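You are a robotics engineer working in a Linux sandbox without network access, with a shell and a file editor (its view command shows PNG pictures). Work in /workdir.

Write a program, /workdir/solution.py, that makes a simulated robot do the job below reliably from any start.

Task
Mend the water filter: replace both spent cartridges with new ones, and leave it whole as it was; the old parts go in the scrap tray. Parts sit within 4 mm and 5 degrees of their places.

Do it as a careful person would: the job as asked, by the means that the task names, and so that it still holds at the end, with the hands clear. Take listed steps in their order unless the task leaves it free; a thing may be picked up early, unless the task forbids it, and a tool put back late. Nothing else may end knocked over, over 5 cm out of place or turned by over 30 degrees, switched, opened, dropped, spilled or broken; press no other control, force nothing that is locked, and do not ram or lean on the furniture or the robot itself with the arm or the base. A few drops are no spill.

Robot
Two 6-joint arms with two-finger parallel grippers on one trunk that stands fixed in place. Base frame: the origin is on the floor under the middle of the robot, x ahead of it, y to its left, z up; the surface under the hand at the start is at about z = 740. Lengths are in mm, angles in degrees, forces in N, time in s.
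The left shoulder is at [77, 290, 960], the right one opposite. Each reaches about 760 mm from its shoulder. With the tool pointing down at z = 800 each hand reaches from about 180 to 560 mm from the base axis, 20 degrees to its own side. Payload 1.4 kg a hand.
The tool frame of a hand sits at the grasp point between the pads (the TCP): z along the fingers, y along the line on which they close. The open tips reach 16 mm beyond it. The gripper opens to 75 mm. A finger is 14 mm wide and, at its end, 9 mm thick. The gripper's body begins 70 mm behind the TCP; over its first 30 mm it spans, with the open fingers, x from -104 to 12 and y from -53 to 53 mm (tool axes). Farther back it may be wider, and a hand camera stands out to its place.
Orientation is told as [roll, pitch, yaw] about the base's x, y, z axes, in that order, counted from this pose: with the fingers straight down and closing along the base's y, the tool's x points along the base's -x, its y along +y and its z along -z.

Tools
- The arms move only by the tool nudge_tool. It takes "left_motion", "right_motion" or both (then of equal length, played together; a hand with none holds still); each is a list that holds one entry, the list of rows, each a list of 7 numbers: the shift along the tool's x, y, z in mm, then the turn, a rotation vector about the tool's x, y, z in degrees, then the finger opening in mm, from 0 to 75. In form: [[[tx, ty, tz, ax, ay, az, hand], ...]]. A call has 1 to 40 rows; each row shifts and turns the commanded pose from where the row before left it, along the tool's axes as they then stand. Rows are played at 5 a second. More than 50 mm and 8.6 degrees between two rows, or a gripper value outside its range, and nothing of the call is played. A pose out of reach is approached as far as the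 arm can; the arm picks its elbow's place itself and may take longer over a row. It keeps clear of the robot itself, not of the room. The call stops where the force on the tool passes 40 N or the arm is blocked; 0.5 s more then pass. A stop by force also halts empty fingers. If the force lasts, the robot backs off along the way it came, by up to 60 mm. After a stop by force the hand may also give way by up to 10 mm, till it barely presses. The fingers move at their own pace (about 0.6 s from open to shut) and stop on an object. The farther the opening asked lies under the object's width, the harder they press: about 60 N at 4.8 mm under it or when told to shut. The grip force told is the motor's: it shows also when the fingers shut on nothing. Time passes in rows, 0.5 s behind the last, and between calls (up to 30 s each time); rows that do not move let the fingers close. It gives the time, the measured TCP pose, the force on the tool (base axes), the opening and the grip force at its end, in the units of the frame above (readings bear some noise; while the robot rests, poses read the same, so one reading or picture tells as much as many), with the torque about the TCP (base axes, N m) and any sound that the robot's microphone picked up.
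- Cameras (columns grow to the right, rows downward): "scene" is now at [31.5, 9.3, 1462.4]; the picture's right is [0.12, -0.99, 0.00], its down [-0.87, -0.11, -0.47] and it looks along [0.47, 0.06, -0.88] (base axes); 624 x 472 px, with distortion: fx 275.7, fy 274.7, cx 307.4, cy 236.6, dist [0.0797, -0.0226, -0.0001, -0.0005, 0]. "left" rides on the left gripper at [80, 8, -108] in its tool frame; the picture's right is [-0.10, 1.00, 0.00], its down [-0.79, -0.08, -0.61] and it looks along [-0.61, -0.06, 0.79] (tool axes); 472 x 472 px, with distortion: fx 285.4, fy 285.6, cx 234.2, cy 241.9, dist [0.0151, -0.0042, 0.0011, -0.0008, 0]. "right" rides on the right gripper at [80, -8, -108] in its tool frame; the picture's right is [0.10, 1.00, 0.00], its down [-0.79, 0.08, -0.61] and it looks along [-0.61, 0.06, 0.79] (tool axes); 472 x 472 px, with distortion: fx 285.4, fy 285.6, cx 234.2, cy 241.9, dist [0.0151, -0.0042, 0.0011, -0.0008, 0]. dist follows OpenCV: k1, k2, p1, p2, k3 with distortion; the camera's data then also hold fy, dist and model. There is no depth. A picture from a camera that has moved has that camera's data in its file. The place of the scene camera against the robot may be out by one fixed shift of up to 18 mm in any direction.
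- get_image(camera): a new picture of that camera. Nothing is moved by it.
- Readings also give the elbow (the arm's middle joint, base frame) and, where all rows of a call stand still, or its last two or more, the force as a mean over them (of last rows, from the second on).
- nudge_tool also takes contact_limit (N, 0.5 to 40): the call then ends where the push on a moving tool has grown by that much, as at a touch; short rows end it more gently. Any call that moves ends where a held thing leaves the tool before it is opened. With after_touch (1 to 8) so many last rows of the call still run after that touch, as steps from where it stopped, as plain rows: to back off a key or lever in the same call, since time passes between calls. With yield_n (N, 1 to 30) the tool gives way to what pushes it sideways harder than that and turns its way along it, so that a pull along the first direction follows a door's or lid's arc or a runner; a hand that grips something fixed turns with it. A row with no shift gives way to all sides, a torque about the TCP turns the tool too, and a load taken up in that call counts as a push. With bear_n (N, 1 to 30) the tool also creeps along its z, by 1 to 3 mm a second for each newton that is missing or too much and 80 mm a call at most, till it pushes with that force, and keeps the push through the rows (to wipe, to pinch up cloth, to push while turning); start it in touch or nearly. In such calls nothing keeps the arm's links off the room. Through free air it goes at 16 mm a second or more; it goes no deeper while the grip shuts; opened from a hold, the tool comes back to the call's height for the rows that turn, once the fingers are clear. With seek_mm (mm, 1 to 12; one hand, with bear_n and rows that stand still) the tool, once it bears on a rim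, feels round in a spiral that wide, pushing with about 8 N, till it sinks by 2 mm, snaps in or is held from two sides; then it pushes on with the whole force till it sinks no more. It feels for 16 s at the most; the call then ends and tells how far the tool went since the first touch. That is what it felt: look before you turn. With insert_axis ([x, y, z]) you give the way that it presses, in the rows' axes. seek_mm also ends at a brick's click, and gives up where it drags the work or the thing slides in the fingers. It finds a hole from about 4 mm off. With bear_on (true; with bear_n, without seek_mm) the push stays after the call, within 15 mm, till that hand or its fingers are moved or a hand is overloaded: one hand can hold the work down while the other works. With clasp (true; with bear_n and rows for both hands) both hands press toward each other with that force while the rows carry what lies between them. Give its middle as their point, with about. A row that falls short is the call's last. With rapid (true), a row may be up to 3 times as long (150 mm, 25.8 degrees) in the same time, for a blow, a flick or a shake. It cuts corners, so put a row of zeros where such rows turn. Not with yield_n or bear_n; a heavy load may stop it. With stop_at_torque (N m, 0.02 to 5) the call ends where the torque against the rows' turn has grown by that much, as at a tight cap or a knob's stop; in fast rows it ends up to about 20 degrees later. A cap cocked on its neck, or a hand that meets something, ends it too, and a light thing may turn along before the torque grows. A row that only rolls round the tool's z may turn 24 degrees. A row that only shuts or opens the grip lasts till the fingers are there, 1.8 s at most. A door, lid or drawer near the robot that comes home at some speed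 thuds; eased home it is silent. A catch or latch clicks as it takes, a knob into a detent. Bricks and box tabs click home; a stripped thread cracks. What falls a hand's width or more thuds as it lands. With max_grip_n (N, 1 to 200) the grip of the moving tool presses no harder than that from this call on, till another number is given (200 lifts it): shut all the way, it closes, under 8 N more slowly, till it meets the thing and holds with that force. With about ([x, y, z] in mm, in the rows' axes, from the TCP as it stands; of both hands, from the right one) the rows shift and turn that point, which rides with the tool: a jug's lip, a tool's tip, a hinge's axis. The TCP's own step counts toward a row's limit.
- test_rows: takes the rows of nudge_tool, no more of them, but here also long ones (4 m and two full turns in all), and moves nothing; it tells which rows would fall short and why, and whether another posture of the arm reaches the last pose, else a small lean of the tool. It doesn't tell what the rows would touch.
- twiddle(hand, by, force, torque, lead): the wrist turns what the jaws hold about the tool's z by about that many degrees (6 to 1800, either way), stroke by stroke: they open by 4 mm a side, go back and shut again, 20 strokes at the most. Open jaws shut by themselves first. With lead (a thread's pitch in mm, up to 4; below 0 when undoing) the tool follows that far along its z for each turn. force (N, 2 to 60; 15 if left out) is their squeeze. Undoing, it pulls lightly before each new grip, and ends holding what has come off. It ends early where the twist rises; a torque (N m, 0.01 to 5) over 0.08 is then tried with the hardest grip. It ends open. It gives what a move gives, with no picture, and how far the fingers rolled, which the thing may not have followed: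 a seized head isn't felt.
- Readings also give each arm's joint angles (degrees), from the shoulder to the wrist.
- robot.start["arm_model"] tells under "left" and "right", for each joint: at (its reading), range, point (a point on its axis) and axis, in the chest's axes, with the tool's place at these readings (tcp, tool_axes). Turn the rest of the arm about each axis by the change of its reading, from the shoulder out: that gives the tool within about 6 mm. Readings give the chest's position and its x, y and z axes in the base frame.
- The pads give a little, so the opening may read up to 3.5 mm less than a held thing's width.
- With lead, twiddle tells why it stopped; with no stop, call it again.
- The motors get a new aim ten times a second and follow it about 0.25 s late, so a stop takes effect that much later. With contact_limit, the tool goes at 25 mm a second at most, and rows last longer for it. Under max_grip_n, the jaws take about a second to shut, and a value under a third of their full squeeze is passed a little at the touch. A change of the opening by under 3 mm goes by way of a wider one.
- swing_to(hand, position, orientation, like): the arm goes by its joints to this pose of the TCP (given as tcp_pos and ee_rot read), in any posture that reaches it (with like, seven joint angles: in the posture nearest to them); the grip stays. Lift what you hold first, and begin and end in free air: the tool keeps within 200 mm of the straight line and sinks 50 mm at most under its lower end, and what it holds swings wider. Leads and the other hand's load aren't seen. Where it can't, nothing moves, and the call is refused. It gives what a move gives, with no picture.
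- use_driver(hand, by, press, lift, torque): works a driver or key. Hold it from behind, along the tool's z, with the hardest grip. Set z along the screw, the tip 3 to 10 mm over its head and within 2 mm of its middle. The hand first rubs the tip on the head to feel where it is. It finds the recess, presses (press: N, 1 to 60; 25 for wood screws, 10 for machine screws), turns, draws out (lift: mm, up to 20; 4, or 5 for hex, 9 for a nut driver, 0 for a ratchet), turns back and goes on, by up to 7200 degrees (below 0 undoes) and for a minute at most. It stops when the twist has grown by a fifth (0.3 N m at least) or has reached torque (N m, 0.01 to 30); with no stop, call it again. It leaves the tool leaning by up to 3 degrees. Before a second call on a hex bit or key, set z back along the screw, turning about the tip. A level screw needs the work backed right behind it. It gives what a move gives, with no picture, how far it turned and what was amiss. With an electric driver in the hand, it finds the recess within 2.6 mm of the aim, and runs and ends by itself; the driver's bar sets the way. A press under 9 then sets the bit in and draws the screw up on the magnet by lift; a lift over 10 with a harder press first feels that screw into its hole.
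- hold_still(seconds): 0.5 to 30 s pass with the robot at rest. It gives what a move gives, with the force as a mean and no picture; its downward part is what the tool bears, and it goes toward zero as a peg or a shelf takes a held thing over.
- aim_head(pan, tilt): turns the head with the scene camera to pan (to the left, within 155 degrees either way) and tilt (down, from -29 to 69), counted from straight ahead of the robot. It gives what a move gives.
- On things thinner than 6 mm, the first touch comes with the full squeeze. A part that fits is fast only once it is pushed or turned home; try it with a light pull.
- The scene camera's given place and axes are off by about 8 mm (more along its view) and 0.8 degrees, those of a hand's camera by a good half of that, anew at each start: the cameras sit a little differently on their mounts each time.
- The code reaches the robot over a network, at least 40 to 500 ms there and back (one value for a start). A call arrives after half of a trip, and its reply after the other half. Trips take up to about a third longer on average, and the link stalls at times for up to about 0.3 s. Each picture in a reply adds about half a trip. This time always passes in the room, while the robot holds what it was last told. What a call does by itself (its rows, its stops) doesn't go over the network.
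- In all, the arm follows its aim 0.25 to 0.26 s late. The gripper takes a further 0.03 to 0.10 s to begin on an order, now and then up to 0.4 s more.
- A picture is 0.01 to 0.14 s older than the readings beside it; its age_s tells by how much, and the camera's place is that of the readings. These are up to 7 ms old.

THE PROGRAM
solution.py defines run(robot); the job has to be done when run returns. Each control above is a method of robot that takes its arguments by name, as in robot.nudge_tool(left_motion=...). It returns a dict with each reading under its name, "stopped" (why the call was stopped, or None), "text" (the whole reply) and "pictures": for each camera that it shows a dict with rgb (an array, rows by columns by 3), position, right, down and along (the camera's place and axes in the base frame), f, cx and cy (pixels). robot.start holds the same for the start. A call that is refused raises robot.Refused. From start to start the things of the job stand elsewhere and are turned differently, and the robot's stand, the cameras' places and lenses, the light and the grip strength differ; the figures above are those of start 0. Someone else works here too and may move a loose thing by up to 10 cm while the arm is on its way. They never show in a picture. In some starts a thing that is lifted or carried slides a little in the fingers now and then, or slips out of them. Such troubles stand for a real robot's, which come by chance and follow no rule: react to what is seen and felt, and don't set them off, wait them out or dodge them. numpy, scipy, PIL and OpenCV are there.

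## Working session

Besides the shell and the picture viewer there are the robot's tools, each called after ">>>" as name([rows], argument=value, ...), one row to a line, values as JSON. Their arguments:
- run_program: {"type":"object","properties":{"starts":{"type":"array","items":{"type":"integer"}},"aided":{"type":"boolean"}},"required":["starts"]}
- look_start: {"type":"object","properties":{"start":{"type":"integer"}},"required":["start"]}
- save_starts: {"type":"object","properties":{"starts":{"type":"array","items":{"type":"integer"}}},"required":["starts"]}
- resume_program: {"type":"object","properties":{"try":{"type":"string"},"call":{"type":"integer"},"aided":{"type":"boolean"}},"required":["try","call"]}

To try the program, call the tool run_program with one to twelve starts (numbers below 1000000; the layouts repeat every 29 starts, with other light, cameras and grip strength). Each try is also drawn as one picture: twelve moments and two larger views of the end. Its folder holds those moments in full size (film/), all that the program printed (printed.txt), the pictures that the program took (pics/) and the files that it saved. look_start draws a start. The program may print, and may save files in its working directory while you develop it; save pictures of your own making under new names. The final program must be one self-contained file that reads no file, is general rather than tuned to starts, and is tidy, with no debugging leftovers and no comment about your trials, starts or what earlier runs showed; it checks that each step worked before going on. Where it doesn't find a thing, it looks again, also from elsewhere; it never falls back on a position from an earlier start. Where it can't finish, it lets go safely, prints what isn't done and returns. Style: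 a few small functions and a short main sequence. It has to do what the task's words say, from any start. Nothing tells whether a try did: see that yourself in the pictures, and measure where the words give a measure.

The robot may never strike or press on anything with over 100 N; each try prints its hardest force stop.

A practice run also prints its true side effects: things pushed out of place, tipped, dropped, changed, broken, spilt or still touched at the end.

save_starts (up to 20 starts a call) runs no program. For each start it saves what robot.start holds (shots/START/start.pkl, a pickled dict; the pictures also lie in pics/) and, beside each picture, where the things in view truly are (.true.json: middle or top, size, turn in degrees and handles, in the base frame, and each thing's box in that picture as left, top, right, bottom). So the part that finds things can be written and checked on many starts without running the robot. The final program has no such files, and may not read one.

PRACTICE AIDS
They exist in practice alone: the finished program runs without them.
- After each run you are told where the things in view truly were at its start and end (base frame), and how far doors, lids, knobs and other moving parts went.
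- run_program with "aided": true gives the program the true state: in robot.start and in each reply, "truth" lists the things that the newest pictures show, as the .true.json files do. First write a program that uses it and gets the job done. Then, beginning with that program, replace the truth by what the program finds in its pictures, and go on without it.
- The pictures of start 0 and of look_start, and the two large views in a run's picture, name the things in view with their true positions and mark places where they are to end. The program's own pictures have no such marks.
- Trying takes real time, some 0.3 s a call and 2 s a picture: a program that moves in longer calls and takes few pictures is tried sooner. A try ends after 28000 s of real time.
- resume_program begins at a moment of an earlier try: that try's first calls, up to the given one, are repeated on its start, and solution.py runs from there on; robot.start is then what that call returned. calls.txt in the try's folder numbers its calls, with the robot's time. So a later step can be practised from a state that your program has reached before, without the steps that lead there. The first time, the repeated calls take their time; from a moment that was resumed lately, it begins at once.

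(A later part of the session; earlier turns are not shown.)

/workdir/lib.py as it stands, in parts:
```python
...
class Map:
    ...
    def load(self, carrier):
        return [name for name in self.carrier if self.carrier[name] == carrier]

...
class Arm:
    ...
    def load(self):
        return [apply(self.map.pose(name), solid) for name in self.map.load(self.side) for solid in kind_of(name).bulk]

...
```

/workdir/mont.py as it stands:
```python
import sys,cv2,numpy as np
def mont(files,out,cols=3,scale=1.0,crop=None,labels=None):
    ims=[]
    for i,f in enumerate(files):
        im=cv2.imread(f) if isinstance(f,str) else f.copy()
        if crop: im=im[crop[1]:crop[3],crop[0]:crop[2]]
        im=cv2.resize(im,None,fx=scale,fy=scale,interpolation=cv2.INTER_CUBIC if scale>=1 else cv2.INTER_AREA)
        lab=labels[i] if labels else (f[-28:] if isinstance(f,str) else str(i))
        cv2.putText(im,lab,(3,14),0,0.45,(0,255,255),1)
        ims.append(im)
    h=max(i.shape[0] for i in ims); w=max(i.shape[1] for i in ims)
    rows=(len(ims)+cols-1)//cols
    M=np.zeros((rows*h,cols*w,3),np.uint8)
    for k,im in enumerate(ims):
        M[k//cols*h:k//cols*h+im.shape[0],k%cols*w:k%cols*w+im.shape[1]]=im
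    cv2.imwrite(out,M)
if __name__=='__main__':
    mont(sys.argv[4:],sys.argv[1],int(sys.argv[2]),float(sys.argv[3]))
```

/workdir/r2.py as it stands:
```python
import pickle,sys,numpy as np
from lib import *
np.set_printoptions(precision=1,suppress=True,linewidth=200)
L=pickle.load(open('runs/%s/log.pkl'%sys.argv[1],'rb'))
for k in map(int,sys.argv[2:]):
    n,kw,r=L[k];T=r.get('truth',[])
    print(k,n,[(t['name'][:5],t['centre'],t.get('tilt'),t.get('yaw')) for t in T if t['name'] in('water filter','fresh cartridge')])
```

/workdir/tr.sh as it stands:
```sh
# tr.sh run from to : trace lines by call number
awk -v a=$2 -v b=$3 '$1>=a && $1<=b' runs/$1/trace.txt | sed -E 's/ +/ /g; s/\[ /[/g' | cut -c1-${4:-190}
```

```bash
cd /workdir && python3 mont.py v/a.png 3 0.9 runs/018_start22/ov/211.jpg runs/018_start7/ov/205.jpg runs/018_start1/ov/162.jpg runs/018_start23/ov/433.jpg runs/018_start1/ov/071.jpg runs/018_start18/ov/031.jpg; sh tr.sh 018_start1 201 215 | grep -v "=settle"; sh tr.sh 018_start23 0 24 | grep -v "=settle"; python3 r2.py 018_start1 143 144 145 148 201 202 203 204 205 206 | cut -c1-200
```

```text
201 476 =look left sp1 let fr1(-2,1,-5|4)[in hand [-0.9 0.9 0.6] l5] ERR spent1(-4,-1,-0|-1) fresh1(-4,3,-0|1)
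201 476 TROUBLE filter is not where it was
201 476 let_go 
201 476 recover 
202 479 =jaws 0 F[0 0 -2] w42.5
203 479 =look left sp1 let fr1[in hand [-0.3 0.9 0.6] l5] DOUBT {'filter'} ERR spent1(-4,-1,-0|-1) fresh1(-4,3,-0|1)
204 486 =travel (559,561,896 t57 h28) l miss [-3.2 5.7 2.4] [-0.6 -0.4 -0.1] F[-2 0 0] w42.5
205 487 =move (559,561,896 t57 h28) l miss [-0.6 2.2 2.5] [-0.3 -0.5 0.1] F[-2 1 0] w42.5
206 487 =look left fr1[in hand [-0.4 0.8 0.6] l1] DOUBT {'filter'} ERR fresh1(3,-3,-1|-0)
207 491 =move (559,561,856 t57 h27) l miss [-0. 0.9 2.3] [-0.1 -0.2 -0.3] F[0 0 0] w42.5
210 494 =look left fr1[in hand [-0.6 0.9 0.6] l0] DOUBT {'filter'} ERR fresh1(3,-3,-1|-1)
211 498 =move (559,560,838 t57 h26) l miss [0.3 0.3 -0.6] [0. 0. -0.2] F[0 0 -1] w42.5
212 499 =push 3 z821.1 F[-1 -2 2] w42.5
213 501 =push 0 z821.1 F[-2 0 0] w42.5
213 501 release fresh 1 at [550.2 554.4 820.5] lean 4
214 502 !! None thud 
214 502 =jaws 56 F[-2 -1 1] w56.6
215 504 =move (499,530,863 t53 h26) l miss [1.1 -0.3 -4.4] [0. 0. -0.] F[1 1 -1] w56.6
 0 0 survey 
 1 0 =check_camera left True [5.1 0.1 5.1 0. 0.3 0.2]
 2 0 =check_camera right True [-2.3 0.7 -3.7 0.2 -0.2 -0.3]
 3 4 =travel (250,420,1040 t10 h30) l miss [-0.9 0.1 0.4] [-0. -0.2 0.3] F[-1 0 -1] w74.8
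 4 9 =travel (250,-420,1040 t10 h-30) r miss [-3.2 2. -0.2] [0.1 0.3 0.1] F[-1 2 -1] w75.0
 5 9 =look scene ERR 
 6 9 =look scene ERR 
 7 22 =travel (270,244,979 t25 h-15) l miss [-1.7 0.4 0.5] [0. -0.1 -0. ] F[-1 0 0] w74.8
 8 22 =look left ERR 
 9 27 =travel (468,235,979 t25 h-9) l miss [-3. -0.7 -2.7] [0.1 0.5 0.3] F[0 0 0] w74.8
 10 27 =look left ERR 
 11 32 =travel (292,83,979 t25 h-43) l miss [-1.4 -0.1 1.4] [-0. 0. -0.4] F[0 0 0] w74.8
 12 32 =look left firNEW(435,81,740 l0) ERR 
 13 38 =travel (394,140,954 t25 h-55) l miss [-2.8 1. -3.5] [-0.3 0.6 -0.5] F[-2 0 -2] w74.8
 14 38 =look left fir(0,8,0|0) fr1NEW(712,4,763 l85) fr2NEW(548,70,840 l0) ERR fresh1(209,-77,-35|85)
 15 46 =travel (364,95,954 t25 h-4) l miss [-1.3 0.6 -1.7] [-0.1 0.5 0.4] F[0 1 0] w74.8
 16 46 =look left fir(-2,-3,0|0) fr2(-3,-4,0|0) tryNEW(479,-140,740 l0) horNEW(515,303,740 l0) ERR 
 17 53 =travel (250,420,1040 t10 h30) l miss [-0.6 -0.2 -0.5] [-0.1 -0.4 0.1] F[-2 -2 -2] w74.8
 18 58 =travel (366,62,954 t25 h21) r miss [-3. 2.3 -0.6] [-0.4 0.3 -0.5] F[-2 -2 -2] w75.0
 19 58 =look right fir(-2,-1,-0|0) fr2(-2,-1,0|0) hor(-2,-1,0|0) ERR 
 20 63 =travel (408,18,954 t25 h71) r miss [-0.5 -1.1 0.2] [0.5 0.4 0.4] F[-3 -2 -1] w75.0
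 21 63 =look right fir fr2(-2,-1,1|0) hor ERR 
 22 69 =travel (250,-420,1040 t10 h-30) r miss [-1. 1.6 1. ] [-0.2 0.2 -0.3] F[1 2 0] w75.0
 23 69 =look right ERR 
 24 69 =look scene ERR 
143 nudge_tool [('water', [487.0, 25.0, 828.0], 0, -103.0), ('fresh', [423.0, 287.0, 820.0], 1, 37.0), ('fresh', [565.0, 150.0, 762.0], 90, 48.0)]
144 nudge_tool [('water', [487.0, 25.0, 828.0], 0, -103.0), ('fresh', [399.0, 234.0, 762.0], 90, 167.0), ('fresh', [565.0, 150.0, 762.0], 90, 48.0)]
145 nudge_tool [('water', [487.0, 25.0, 828.0], 0, -103.0), ('fresh', [399.0, 234.0, 762.0], 90, 167.0), ('fresh', [565.0, 150.0, 762.0], 90, 48.0)]
148 get_image [('water', [487.0, 25.0, 828.0], 0, -103.0), ('fresh', [399.0, 234.0, 762.0], 90, 167.0), ('fresh', [565.0, 150.0, 762.0], 90, 48.0)]
201 get_image [('water', [487.0, 25.0, 828.0], 0, -103.0), ('fresh', [493.0, 4.0, 873.0], 4, 147.0), ('fresh', [565.0, 150.0, 762.0], 90, 48.0)]
202 nudge_tool [('water', [487.0, 25.0, 828.0], 0, -103.0), ('fresh', [493.0, 4.0, 873.0], 4, 147.0), ('fresh', [565.0, 150.0, 762.0], 90, 48.0)]
203 get_image [('water', [487.0, 25.0, 828.0], 0, -103.0), ('fresh', [493.0, 4.0, 873.0], 4, 147.0), ('fresh', [565.0, 150.0, 762.0], 90, 48.0)]
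204 nudge_tool [('water', [487.0, 25.0, 828.0], 0, -103.0), ('fresh', [558.0, 572.0, 853.0], 1, -142.0), ('fresh', [565.0, 150.0, 762.0], 90, 48.0)]
205 nudge_tool [('water', [487.0, 25.0, 828.0], 0, -103.0), ('fresh', [561.0, 569.0, 853.0], 1, -142.0), ('fresh', [565.0, 150.0, 762.0], 90, 48.0)]
206 get_image [('water', [487.0, 25.0, 828.0], 0, -103.0), ('fresh', [561.0, 569.0, 853.0], 1, -142.0), ('fresh', [565.0, 150.0, 762.0], 90, 48.0)]
```

View /workdir/v/a.png

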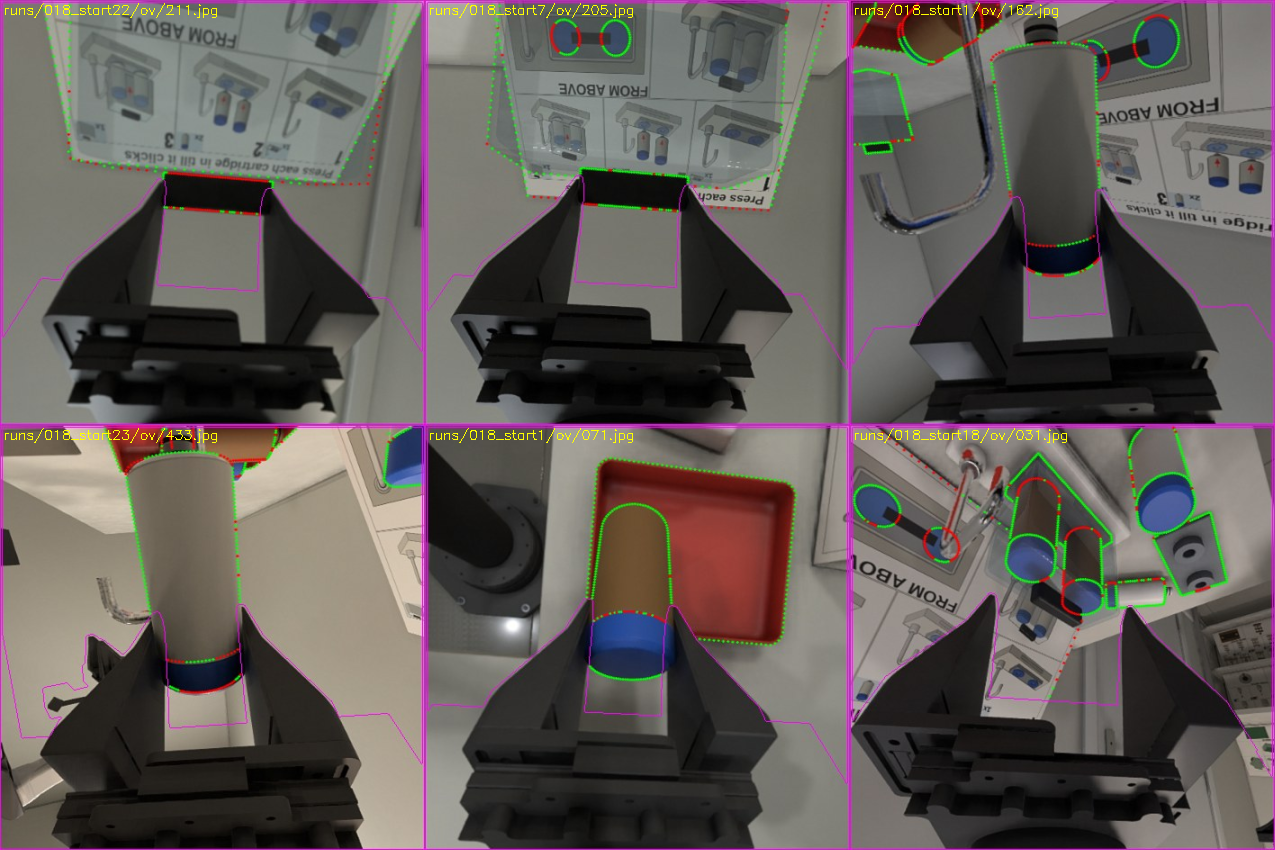

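```bash
cd /workdir && python3 mont.py v/a.png 3 0.9 runs/018_start23/ov/{012,014,016,019,021,005}.jpg; grep -n "NEW\|TROUBLE" runs/018_start23/trace.txt | sed -E 's/ +/ /g' | cut -c1-170 | head -20; sh tr.sh 018_start1 68 72 | grep -v "=settle"
```

```text
13: 12 32 =look left firNEW(435,81,740 l0) ERR 
15: 14 38 =look left fir(0,8,0|0) fr1NEW(712,4,763 l85) fr2NEW(548,70,840 l0) ERR fresh1(209,-77,-35|85)
17: 16 46 =look left fir(-2,-3,0|0) fr2(-3,-4,0|0) tryNEW(479,-140,740 l0) horNEW(515,303,740 l0) ERR 
79: 77 226 TROUBLE not found: leaflet
151:146 422 TROUBLE not found: leaflet
227:219 621 TROUBLE not found: leaflet
303:292 812 TROUBLE not found: leaflet
319:306 843 =look right fir fr1(7,2,-1|4) fr2 hor letNEW(705,81,740 l0) ERR fresh1(11,2,-6|-0) leaflet(3,-5,0|-2)
444:433 1081 TROUBLE filter is not where it was
457:442 1105 TROUBLE filter is not where it was
 68 161 =look right fir(-0,2,0|0) sp1[in hand [-1.7 -0.5 -10.3] l1] ERR 
 69 172 =travel (421,-264,854 t38 h90) r miss [0.9 -0.4 -3.1] [0.3 -0.6 -0.4] F[-2 1 -2] w43.2
 70 174 =move (421,-264,854 t38 h90) r miss [1.1 -0.6 -2.9] [0.2 -0.5 -0.4] F[-2 1 -2] w43.2
 71 174 =look right try(3,42,0|0) sp1[in hand [-2.1 -0.6 -9.8] l60] ERR spent1(-5,-1,-0|0)
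 71 174 TROUBLE tray is not where it was
 71 174 recover 
 72 177 =jaws 0 F[-2 1 0] w43.1
 72 177 scrap spent 1
```

View /workdir/v/a.png

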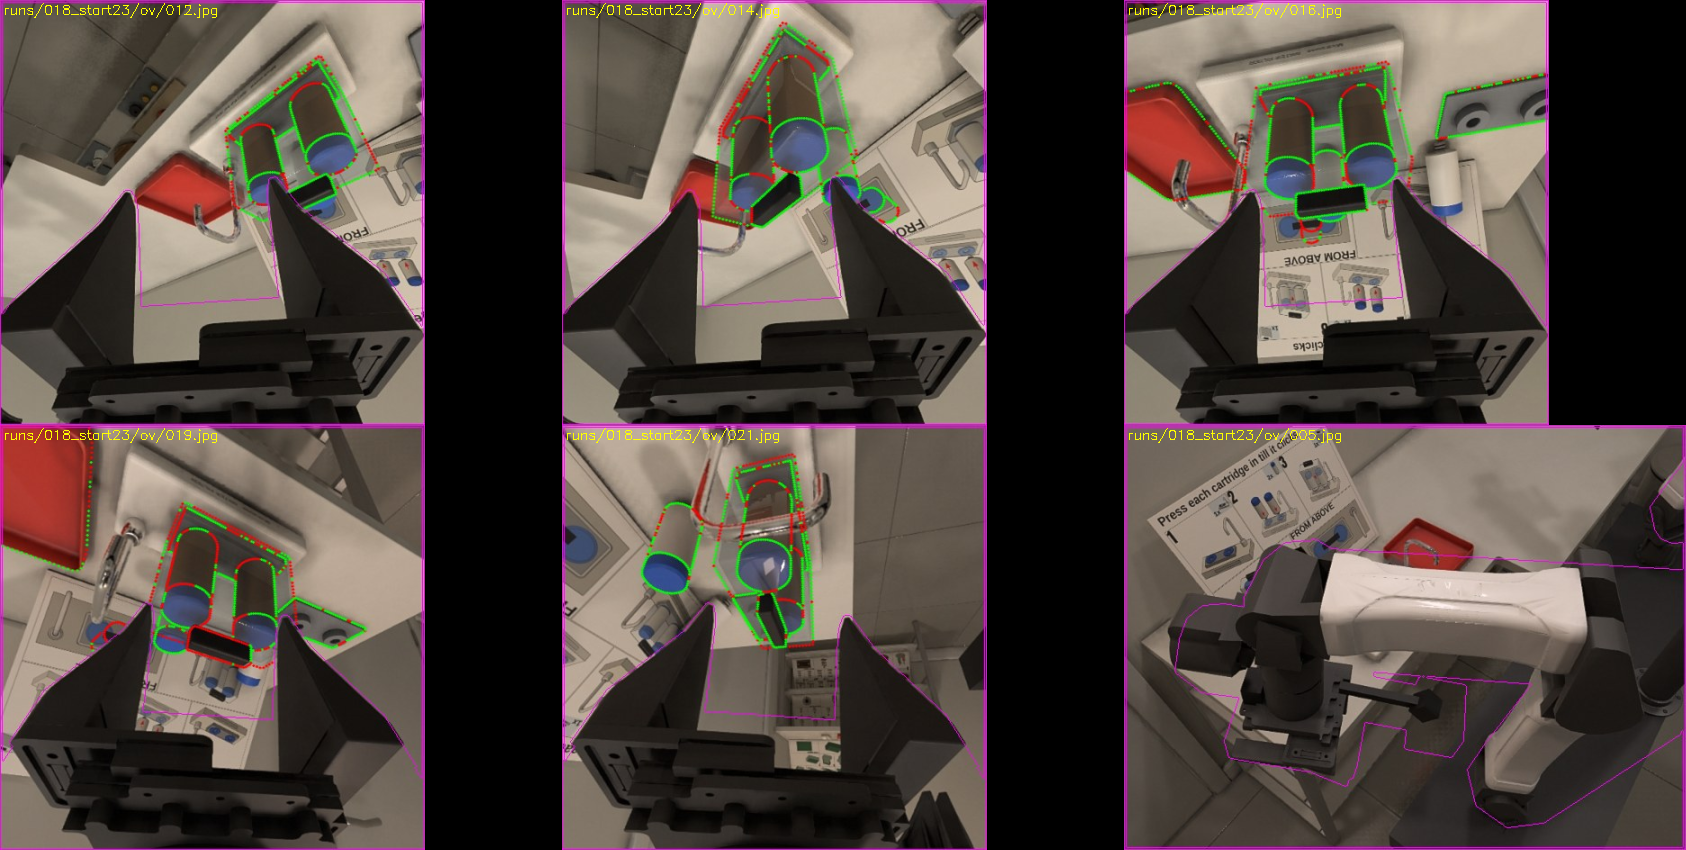

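```bash
cd /workdir && for r in 018_start1 018_start18 018_start23 018_start22 018_start7 018_start2 018_start5 018_start0; do echo $r; grep -o "^ *[0-9]* .*\(hod\|sp[12]\|fr[12]\)[^ ]*\[in hand \[[^]]*\]" runs/$r/trace.txt | sed -E 's/^ *([0-9]+) .* (hod|sp[12]|fr[12])[^ ]*\[in hand \[(.*)\]/\1 \2 \3/' | awk '{d=($3-a)^2+($4-b)^2+($5-c)^2; if($2!=n||d>4) printf "%s:%s(%.0f,%.0f,%.0f) ",$1,$2,$3,$4,$5; n=$2;a=$3;b=$4;c=$5}'; echo; done; sh tr.sh 018_start22 160 190 | grep -v "=settle\|=move"; python3 r2.py 018_start22 178 179 180 181 182 183 184 185 186 187| cut -c1-200
```

```text
018_start1
33:hod(0,-6,139) 68:sp1(-2,-0,-10) 107:sp2(-2,-0,-12) 159:fr1(-0,0,-11) 167:fr1(-3,1,-11) 197:fr1(-3,1,-5) 201:fr1(-1,1,1) 
018_start18

018_start23
328:hod(0,-6,140) 365:sp1(-3,-0,-11) 396:sp2(-3,-0,-9) 430:fr1(-1,0,-12) 
018_start22
30:hod(0,-6,139) 56:sp1(-2,-0,-9) 81:sp2(-2,-1,-8) 109:fr1(-3,0,-11) 152:fr2(-3,2,-51) 208:hod(1,-6,139) 
018_start7
29:hod(0,-6,142) 61:sp1(-1,-0,-9) 88:sp2(-1,-0,-9) 116:fr1(-2,-0,-11) 160:fr2(-2,0,-9) 202:hod(0,-6,140) 
018_start2
33:hod(-0,-5,142) 58:sp1(-2,-0,-11) 89:sp2(-2,-0,-10) 117:fr1(-0,0,-9) 149:fr2(-5,-0,-52) 155:fr2(-7,1,-54) 169:fr2(-8,0,12) 177:fr2(-12,0,12) 214:hod(1,-3,141) 
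018_start5
27:hod(-0,-6,142) 56:sp1(-3,0,-9) 89:sp2(-2,0,-11) 122:fr1(-2,0,-10) 169:fr2(-2,0,-11) 218:hod(0,-4,140) 
018_start0
28:hod(-0,-3,143) 66:sp1(-2,0,-11) 106:sp2(-1,-0,-9) 109:sp2(-3,-0,-5) 132:fr1(-2,-0,-10) 165:fr2(18,-1,-50) 167:fr2(22,0,-49) 184:fr2(-2,-1,-10) 223:hod(0,-4,142) 226:hod(0,-3,144) 
161 320 =look left fir sp1 hod let fr2[in hand [-1.7 1.9 -50.2] l2] ERR hood(2,-6,1|2) fresh2(-2,3,-0|-7)
165 326 =look left try fir sp1 hod let fr2(-1,-1,0|1)[in hand [-1.5 1.8 -50. ] l1] ERR hood(2,-6,1|2) fresh2(-2,4,-1|-5)
174 341 =push 5 z826.5 F[1 -1 3] w42.4
175 342 =push 9 z822.1 F[3 -2 6] w42.4
176 344 =push 13 z818.9 F[0 -2 11] w42.4
177 345 !! stopped in row 4 (left hand): the arm was blocked; the commanded pose is now the measured one None 
177 345 =push 17 z822.4 F[0 0 2] w42.4
178 348 !! stopped in row 7 (left hand): the arm was blocked; the commanded pose is now the measured one None 
178 348 =push 21 z820.2 F[1 -1 1] w42.4
179 351 !! stopped in row 8 (left hand): the arm was blocked; the commanded pose is now the measured one None 
179 351 =push 25 z818.6 F[1 0 0] w42.4
180 352 =push 0 z820.1 F[-2 0 3] w42.4
180 352 release fresh 2 at [488.1 121.3 870. ] lean 2
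181 354 =jaws 56 F[0 0 0] w56.5
183 356 =look left try sp1 hod let(-1,1,-0|0) fr2(2,-2,0|4) ERR hood(2,-6,1|2)
183 356 mount fresh 2 [array([5.4, 0.9, 5. ])]
183 356 put_on_hood 
183 356 pick hood
184 362 =travel (250,420,1040 t10 h30) l miss [-1.2 -3.5 1.5] [-1.5 0.7 0.3] F[-2 -3 -1] w56.5
184 362 grasp right hood (514,-517,879 t60 h-28) grip (-0,-6,138 t60 h90)
185 364 =jaws 75 F[0 0 0] w74.7
186 368 =travel (453,-484,918 t60 h-28) r miss [-6.3 1.2 -6.3] [0.3 1.5 0.1] F[0 0 0] w74.7
178 nudge_tool [('water', [501.0, 61.0, 828.0], 0, -85.0), ('fresh', [503.0, 115.0, 827.0], 5, -10.0), ('fresh', [507.0, 45.0, 825.0], 1, 8.0)]
179 nudge_tool [('water', [501.0, 61.0, 828.0], 0, -85.0), ('fresh', [502.0, 114.0, 826.0], 6, -10.0), ('fresh', [507.0, 45.0, 825.0], 1, 8.0)]
180 nudge_tool [('water', [501.0, 61.0, 828.0], 0, -85.0), ('fresh', [502.0, 114.0, 826.0], 6, -10.0), ('fresh', [507.0, 45.0, 825.0], 1, 8.0)]
181 nudge_tool [('water', [501.0, 61.0, 828.0], 0, -85.0), ('fresh', [501.0, 115.0, 826.0], 5, -10.0), ('fresh', [507.0, 45.0, 825.0], 1, 8.0)]
182 nudge_tool [('water', [501.0, 61.0, 828.0], 0, -85.0), ('fresh', [501.0, 115.0, 827.0], 5, -10.0), ('fresh', [507.0, 45.0, 825.0], 1, 8.0)]
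183 get_image [('water', [501.0, 61.0, 828.0], 0, -85.0), ('fresh', [501.0, 115.0, 827.0], 5, -10.0), ('fresh', [507.0, 45.0, 825.0], 1, 8.0)]
184 nudge_tool [('water', [501.0, 61.0, 828.0], 0, -85.0), ('fresh', [501.0, 115.0, 827.0], 5, -10.0), ('fresh', [507.0, 45.0, 825.0], 1, 8.0)]
185 nudge_tool [('water', [501.0, 61.0, 828.0], 0, -85.0), ('fresh', [501.0, 115.0, 827.0], 5, -10.0), ('fresh', [507.0, 45.0, 825.0], 1, 8.0)]
186 nudge_tool [('water', [501.0, 61.0, 828.0], 0, -85.0), ('fresh', [501.0, 115.0, 827.0], 5, -10.0), ('fresh', [507.0, 45.0, 825.0], 1, 8.0)]
187 nudge_tool [('water', [501.0, 61.0, 828.0], 0, -85.0), ('fresh', [501.0, 115.0, 827.0], 5, -10.0), ('fresh', [507.0, 45.0, 825.0], 1, 8.0)]
```

```bash
cd /workdir && sh tr.sh 018_start2 147 190 200| grep -v "=settle\|=move"; sh tr.sh 018_start0 158 185 200| grep -v "=settle\|=move"; python3 mont.py v/a.png 3 0.9 runs/018_start2/ov/{169,177}.jpg runs/018_start0/ov/{165,167}.jpg runs/018_start22/ov/{152,161}.jpg
```

```text
149 384 =look left hor fr2[in hand [-4.7 -0.1 -52.4] l91] ERR 
149 384 hand_over fresh 2
150 398 =travel (340,-80,990 t70 h-60) l miss [0.7 0.5 -5.2] [-0.4 0.9 -0.5] F[0 0 -1] w42.2
151 398 =look left hod fr2[in hand [-4.9 0. -52.7] l25] ERR hood(-2,-8,0|1)
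151 398 grasp right fresh 2 (351,-99,1022 t35 h74) grip (-2,0,-10 t25 h0)
152 402 =jaws 62 F[-2 0 0] w62.0
153 406 =travel (338,-143,1088 t35 h74) r miss [-0.3 -1.1 -2.7] [0.4 0.5 0.3] F[0 0 -1] w62.0
155 408 =look right fir sp2 let fr2(0,-2,0|1)[in hand [-6.6 0.9 -53.8] l25] ERR spent2(-2,-3,3|-0)
157 412 =look right fir sp2 let hor fr2[in hand [-6.7 1.6 -54.3] l25] ERR spent2(-2,-2,3|-0)
166 431 =jaws 0 F[-1 -5 2] w42.8
167 433 =jaws 62 F[0 3 -3] w62.5
169 435 =look right fir let fr2(-1,12,-19|4)[in hand [-8.3 0.2 11.9] l32] ERR fresh2(-4,-3,1|-1)
170 443 =travel (250,420,1040 t10 h30) l miss [-0.8 -0.1 -2.2] [0.1 0.2 -0.5] F[0 0 0] w62.5
171 446 =travel (368,28,937 t25 h45) r miss [-7.7 7. -12.6] [-2.1 0.6 0.4] F[-2 -2 -2] w42.8
177 456 =look right fir let hor fr2(1,4,-2|0)[in hand [-11.5 0.1 12.5] l1] ERR 
180 460 =look right fir let hor fr2[in hand [-12.1 -0. 12.6] l0] ERR 
183 465 =look right fir hor fr2[in hand [-12.5 -0.1 12.7] l0] ERR 
162 332 =jaws 0 F[1 0 0] w42.0
165 336 =look left fr2(1,-0,-19|7)[in hand [17.8 -0.6 -49.7] l97] ERR fresh2(1,1,6|4)
165 336 hand_over fresh 2
166 346 =travel (420,80,1050 t50 h-60) l miss [-1.7 2.1 -2.3] [-0.1 -0.8 0.4] F[-3 1 -3] w39.9
167 346 =look left try fir let hor fr2(-0,1,-1|5)[in hand [21.6 0.1 -48.6] l74] ERR leaflet(3,-4,1|-1)
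167 346 grasp right fresh 2 (406,42,1042 t81 h42) grip (-2,0,-10 t15 h0)
168 349 =jaws 62 F[0 1 1] w62.1
169 353 =travel (347,-12,1054 t81 h42) r miss [-2.7 -1.5 2.3] [-0.3 0.6 0.1] F[-1 -2 2] w62.1
171 355 =look right fr2(2,-1,-0|1)[in hand [22.1 1.1 -48.1] l74] ERR 
178 364 =look right fr2(2,-1,-0|0)[in hand [23.8 2. -48. ] l74] ERR 
181 370 =jaws 0 F[0 0 -1] w42.9
182 372 =jaws 62 F[-2 -1 -1] w61.6
184 374 =look right fr2[in hand [-1.9 -0.6 -9.5] l75] ERR 
185 378 =travel (250,420,1040 t10 h30) l miss [-0.6 -2.7 0.7] [-0. -0.8 -0.4] F[-3 -1 -1] w61.6
```

View /workdir/v/a.png

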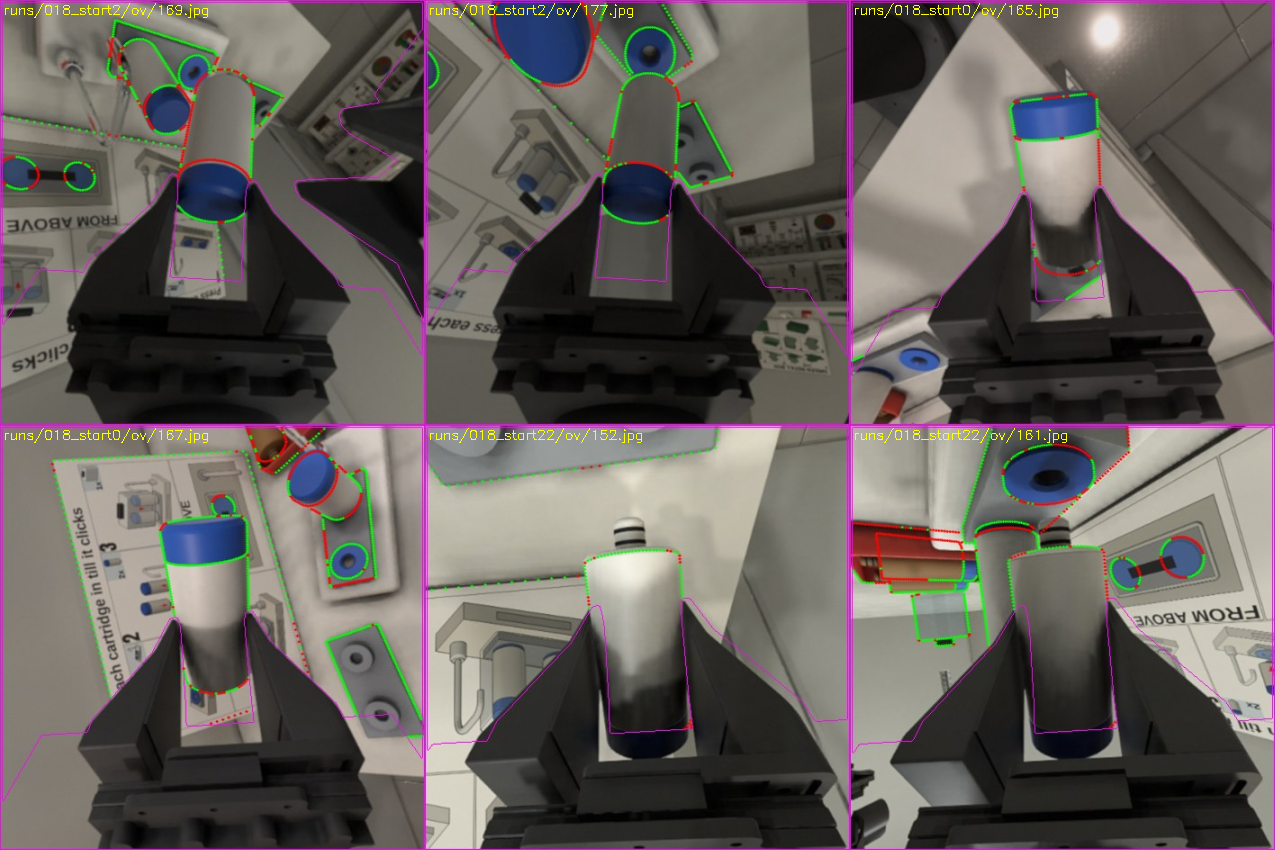

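```bash
cd /workdir && cat bench.py b.sh; sed -n 70,120p sim.py; python3 - <<'E'
import pickle
L=pickle.load(open('/workdir/runs/018_start22/log.pkl','rb'))
print(L[161][2]['truth'][:3])
E
```

```text
"""replays the looks of a recorded run through the present perception"""
from dev import *
def bench(run,hook=None,stop=10**6,out=None):
    L=pickle.load(open(f'runs/{run}/log.pkl','rb'));ST={k:pickle.loads(v) for k,v in pickle.load(open(f'runs/{run}/states.pkl','rb')).items()}
    st=unpack(L[0][2]);rob=Fake(st);m=Map(st);S=Sight(rob,m);opening={h:75 for h in SIDES};rows=[]
    class R: log=[0];last={'time_s':0};truth=None
    G.rob=R;G.out=out or open('/tmp/bench_%s.txt'%run,'w');G.ov=False
    for k,(n,kw,r) in enumerate(L[:stop+1]):
        if k==0 or 'refused' in r: continue
        R.log=[0]*(k+1);nxt=next((ST[j][0] for j in sorted(ST) if j>k),None)
        if n=='nudge_tool':
            side=list(kw)[0].split('_')[0];o=kw[side+'_motion'][0][0][6]
            if o>0 and opening[side]==0:
                for t in m.load(side): m.let_go(t)
            m.note(r)
            if o==0 and opening[side]>0 and nxt:
                for t in nxt.load(side): m.take(t,side,inv(nxt.pose(t)))
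            if r.get('heard'): m.loosen('filter',NUDGED)
            opening[side]=o
        elif n=='get_image':
            rob.pics=unpack(r)['pictures'];R.truth=r.get('truth')
            if k not in ST: S.check_camera(kw['camera']);continue
            old,_,c,w=ST[k]
            for t in old.carrier:
                if old.carrier[t]=='filter' and m.carrier.get(t,'filter')!='filter': m.set(t,np.zeros(6),m.place('filter')@old.pose(t),'filter')
            if hook: hook(k,S,c,w)
            seen=S.look(c,w)
            if R.truth and 'filter' in m.carrier: rows.append((k,c,seen,dict(m.carrier),errors(m,R.truth),set(S.doubted)))
            if hook: hook(-k,S,c,w)
    return rows
def report(run,rows):
    out=[]
    for k,c,seen,car,E,d in rows:
        for t in car:
            if car[t]==c and t in E and 'filter' in E:
                e=E[t][0]-E['filter'][0]*(1,1,0)
                out.append('%d%s%s(%.0f,%.0f,%.0f|%.0f)'%(k,t[0],'' if t in seen else '?',*e,E[t][1])+('f%.0f'%E['filter'][1] if abs(E['filter'][1])>1.5 else ''))
    print(run,' '.join(out),'| doubts',sum(len(r[5]) for r in rows),'of',len(rows))
if __name__=='__main__':
    for run in sys.argv[1:]:
        t=time.time();report(run,bench(run));print('  %.0fs'%(time.time()-t),flush=True)
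export OMP_NUM_THREADS=1
i=0; for r in "$@"; do i=$((i+1)); if [ $((i%2)) = 1 ]; then A="$A $r"; else B="$B $r"; fi; done
python3 bench.py $A > /tmp/a 2>&1 & python3 bench.py $B > /tmp/b 2>&1; wait; cat /tmp/a /tmp/b
VERB='-v' in sys.argv
def persist(job,step,*names):
    try: step(job,*names);return True
    except Trouble as t: print('   FAIL',step.__name__,names,t);return step.__name__=='let_go'
lib.persist=persist
def main(i,V=False):
    st=pickle.load(open(f'shots/{i}/start.pkl','rb'));lib.Sight,lib.Arm=SimSight,SimArm
    J=lib.Job;holder=[]
    def make(robot):
        job=J(robot);job.sight.P=true_poses(i);job.sight.job=job;job.rows=job.calls=job.looks=0;job.notes=[]
        for a in job.arms.values(): a.job=job
        patch(job,V);holder.append(job);return job
    lib.Job=make;t=time.time()
    lib.print=lambda *a:0
    try: lib.run(SimRobot(st))
    finally: lib.Job=J
    job=holder[0];print(i,'%.0fs rows %d looks %d'%(time.time()-t,job.rows,job.looks),' '.join(job.notes),flush=True)
    return job
if __name__=='__main__':
    for i in [int(a) for a in sys.argv[1:] if a!='-v']: main(i)
[{'name': 'water filter', 'centre': [501.0, 61.0, 828.0], 'size': [207.0, 99.0, 176.0], 'yaw': -85.0, 'tilt': 0, 'foot_top_z': [740.0, 916.0]}, {'name': 'filter hood', 'centre': [528.0, -519.0, 809.0], 'size': [135.0, 60.0, 139.0], 'yaw': -120.0, 'tilt': 0, 'foot_top_z': [740.0, 879.0]}, {'name': 'fresh cartridge', 'centre': [501.0, 117.0, 857.0], 'size': [44.0, 44.0, 109.0], 'yaw': -10.0, 'tilt': 9, 'foot_top_z': [799.0, 916.0]}]
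```

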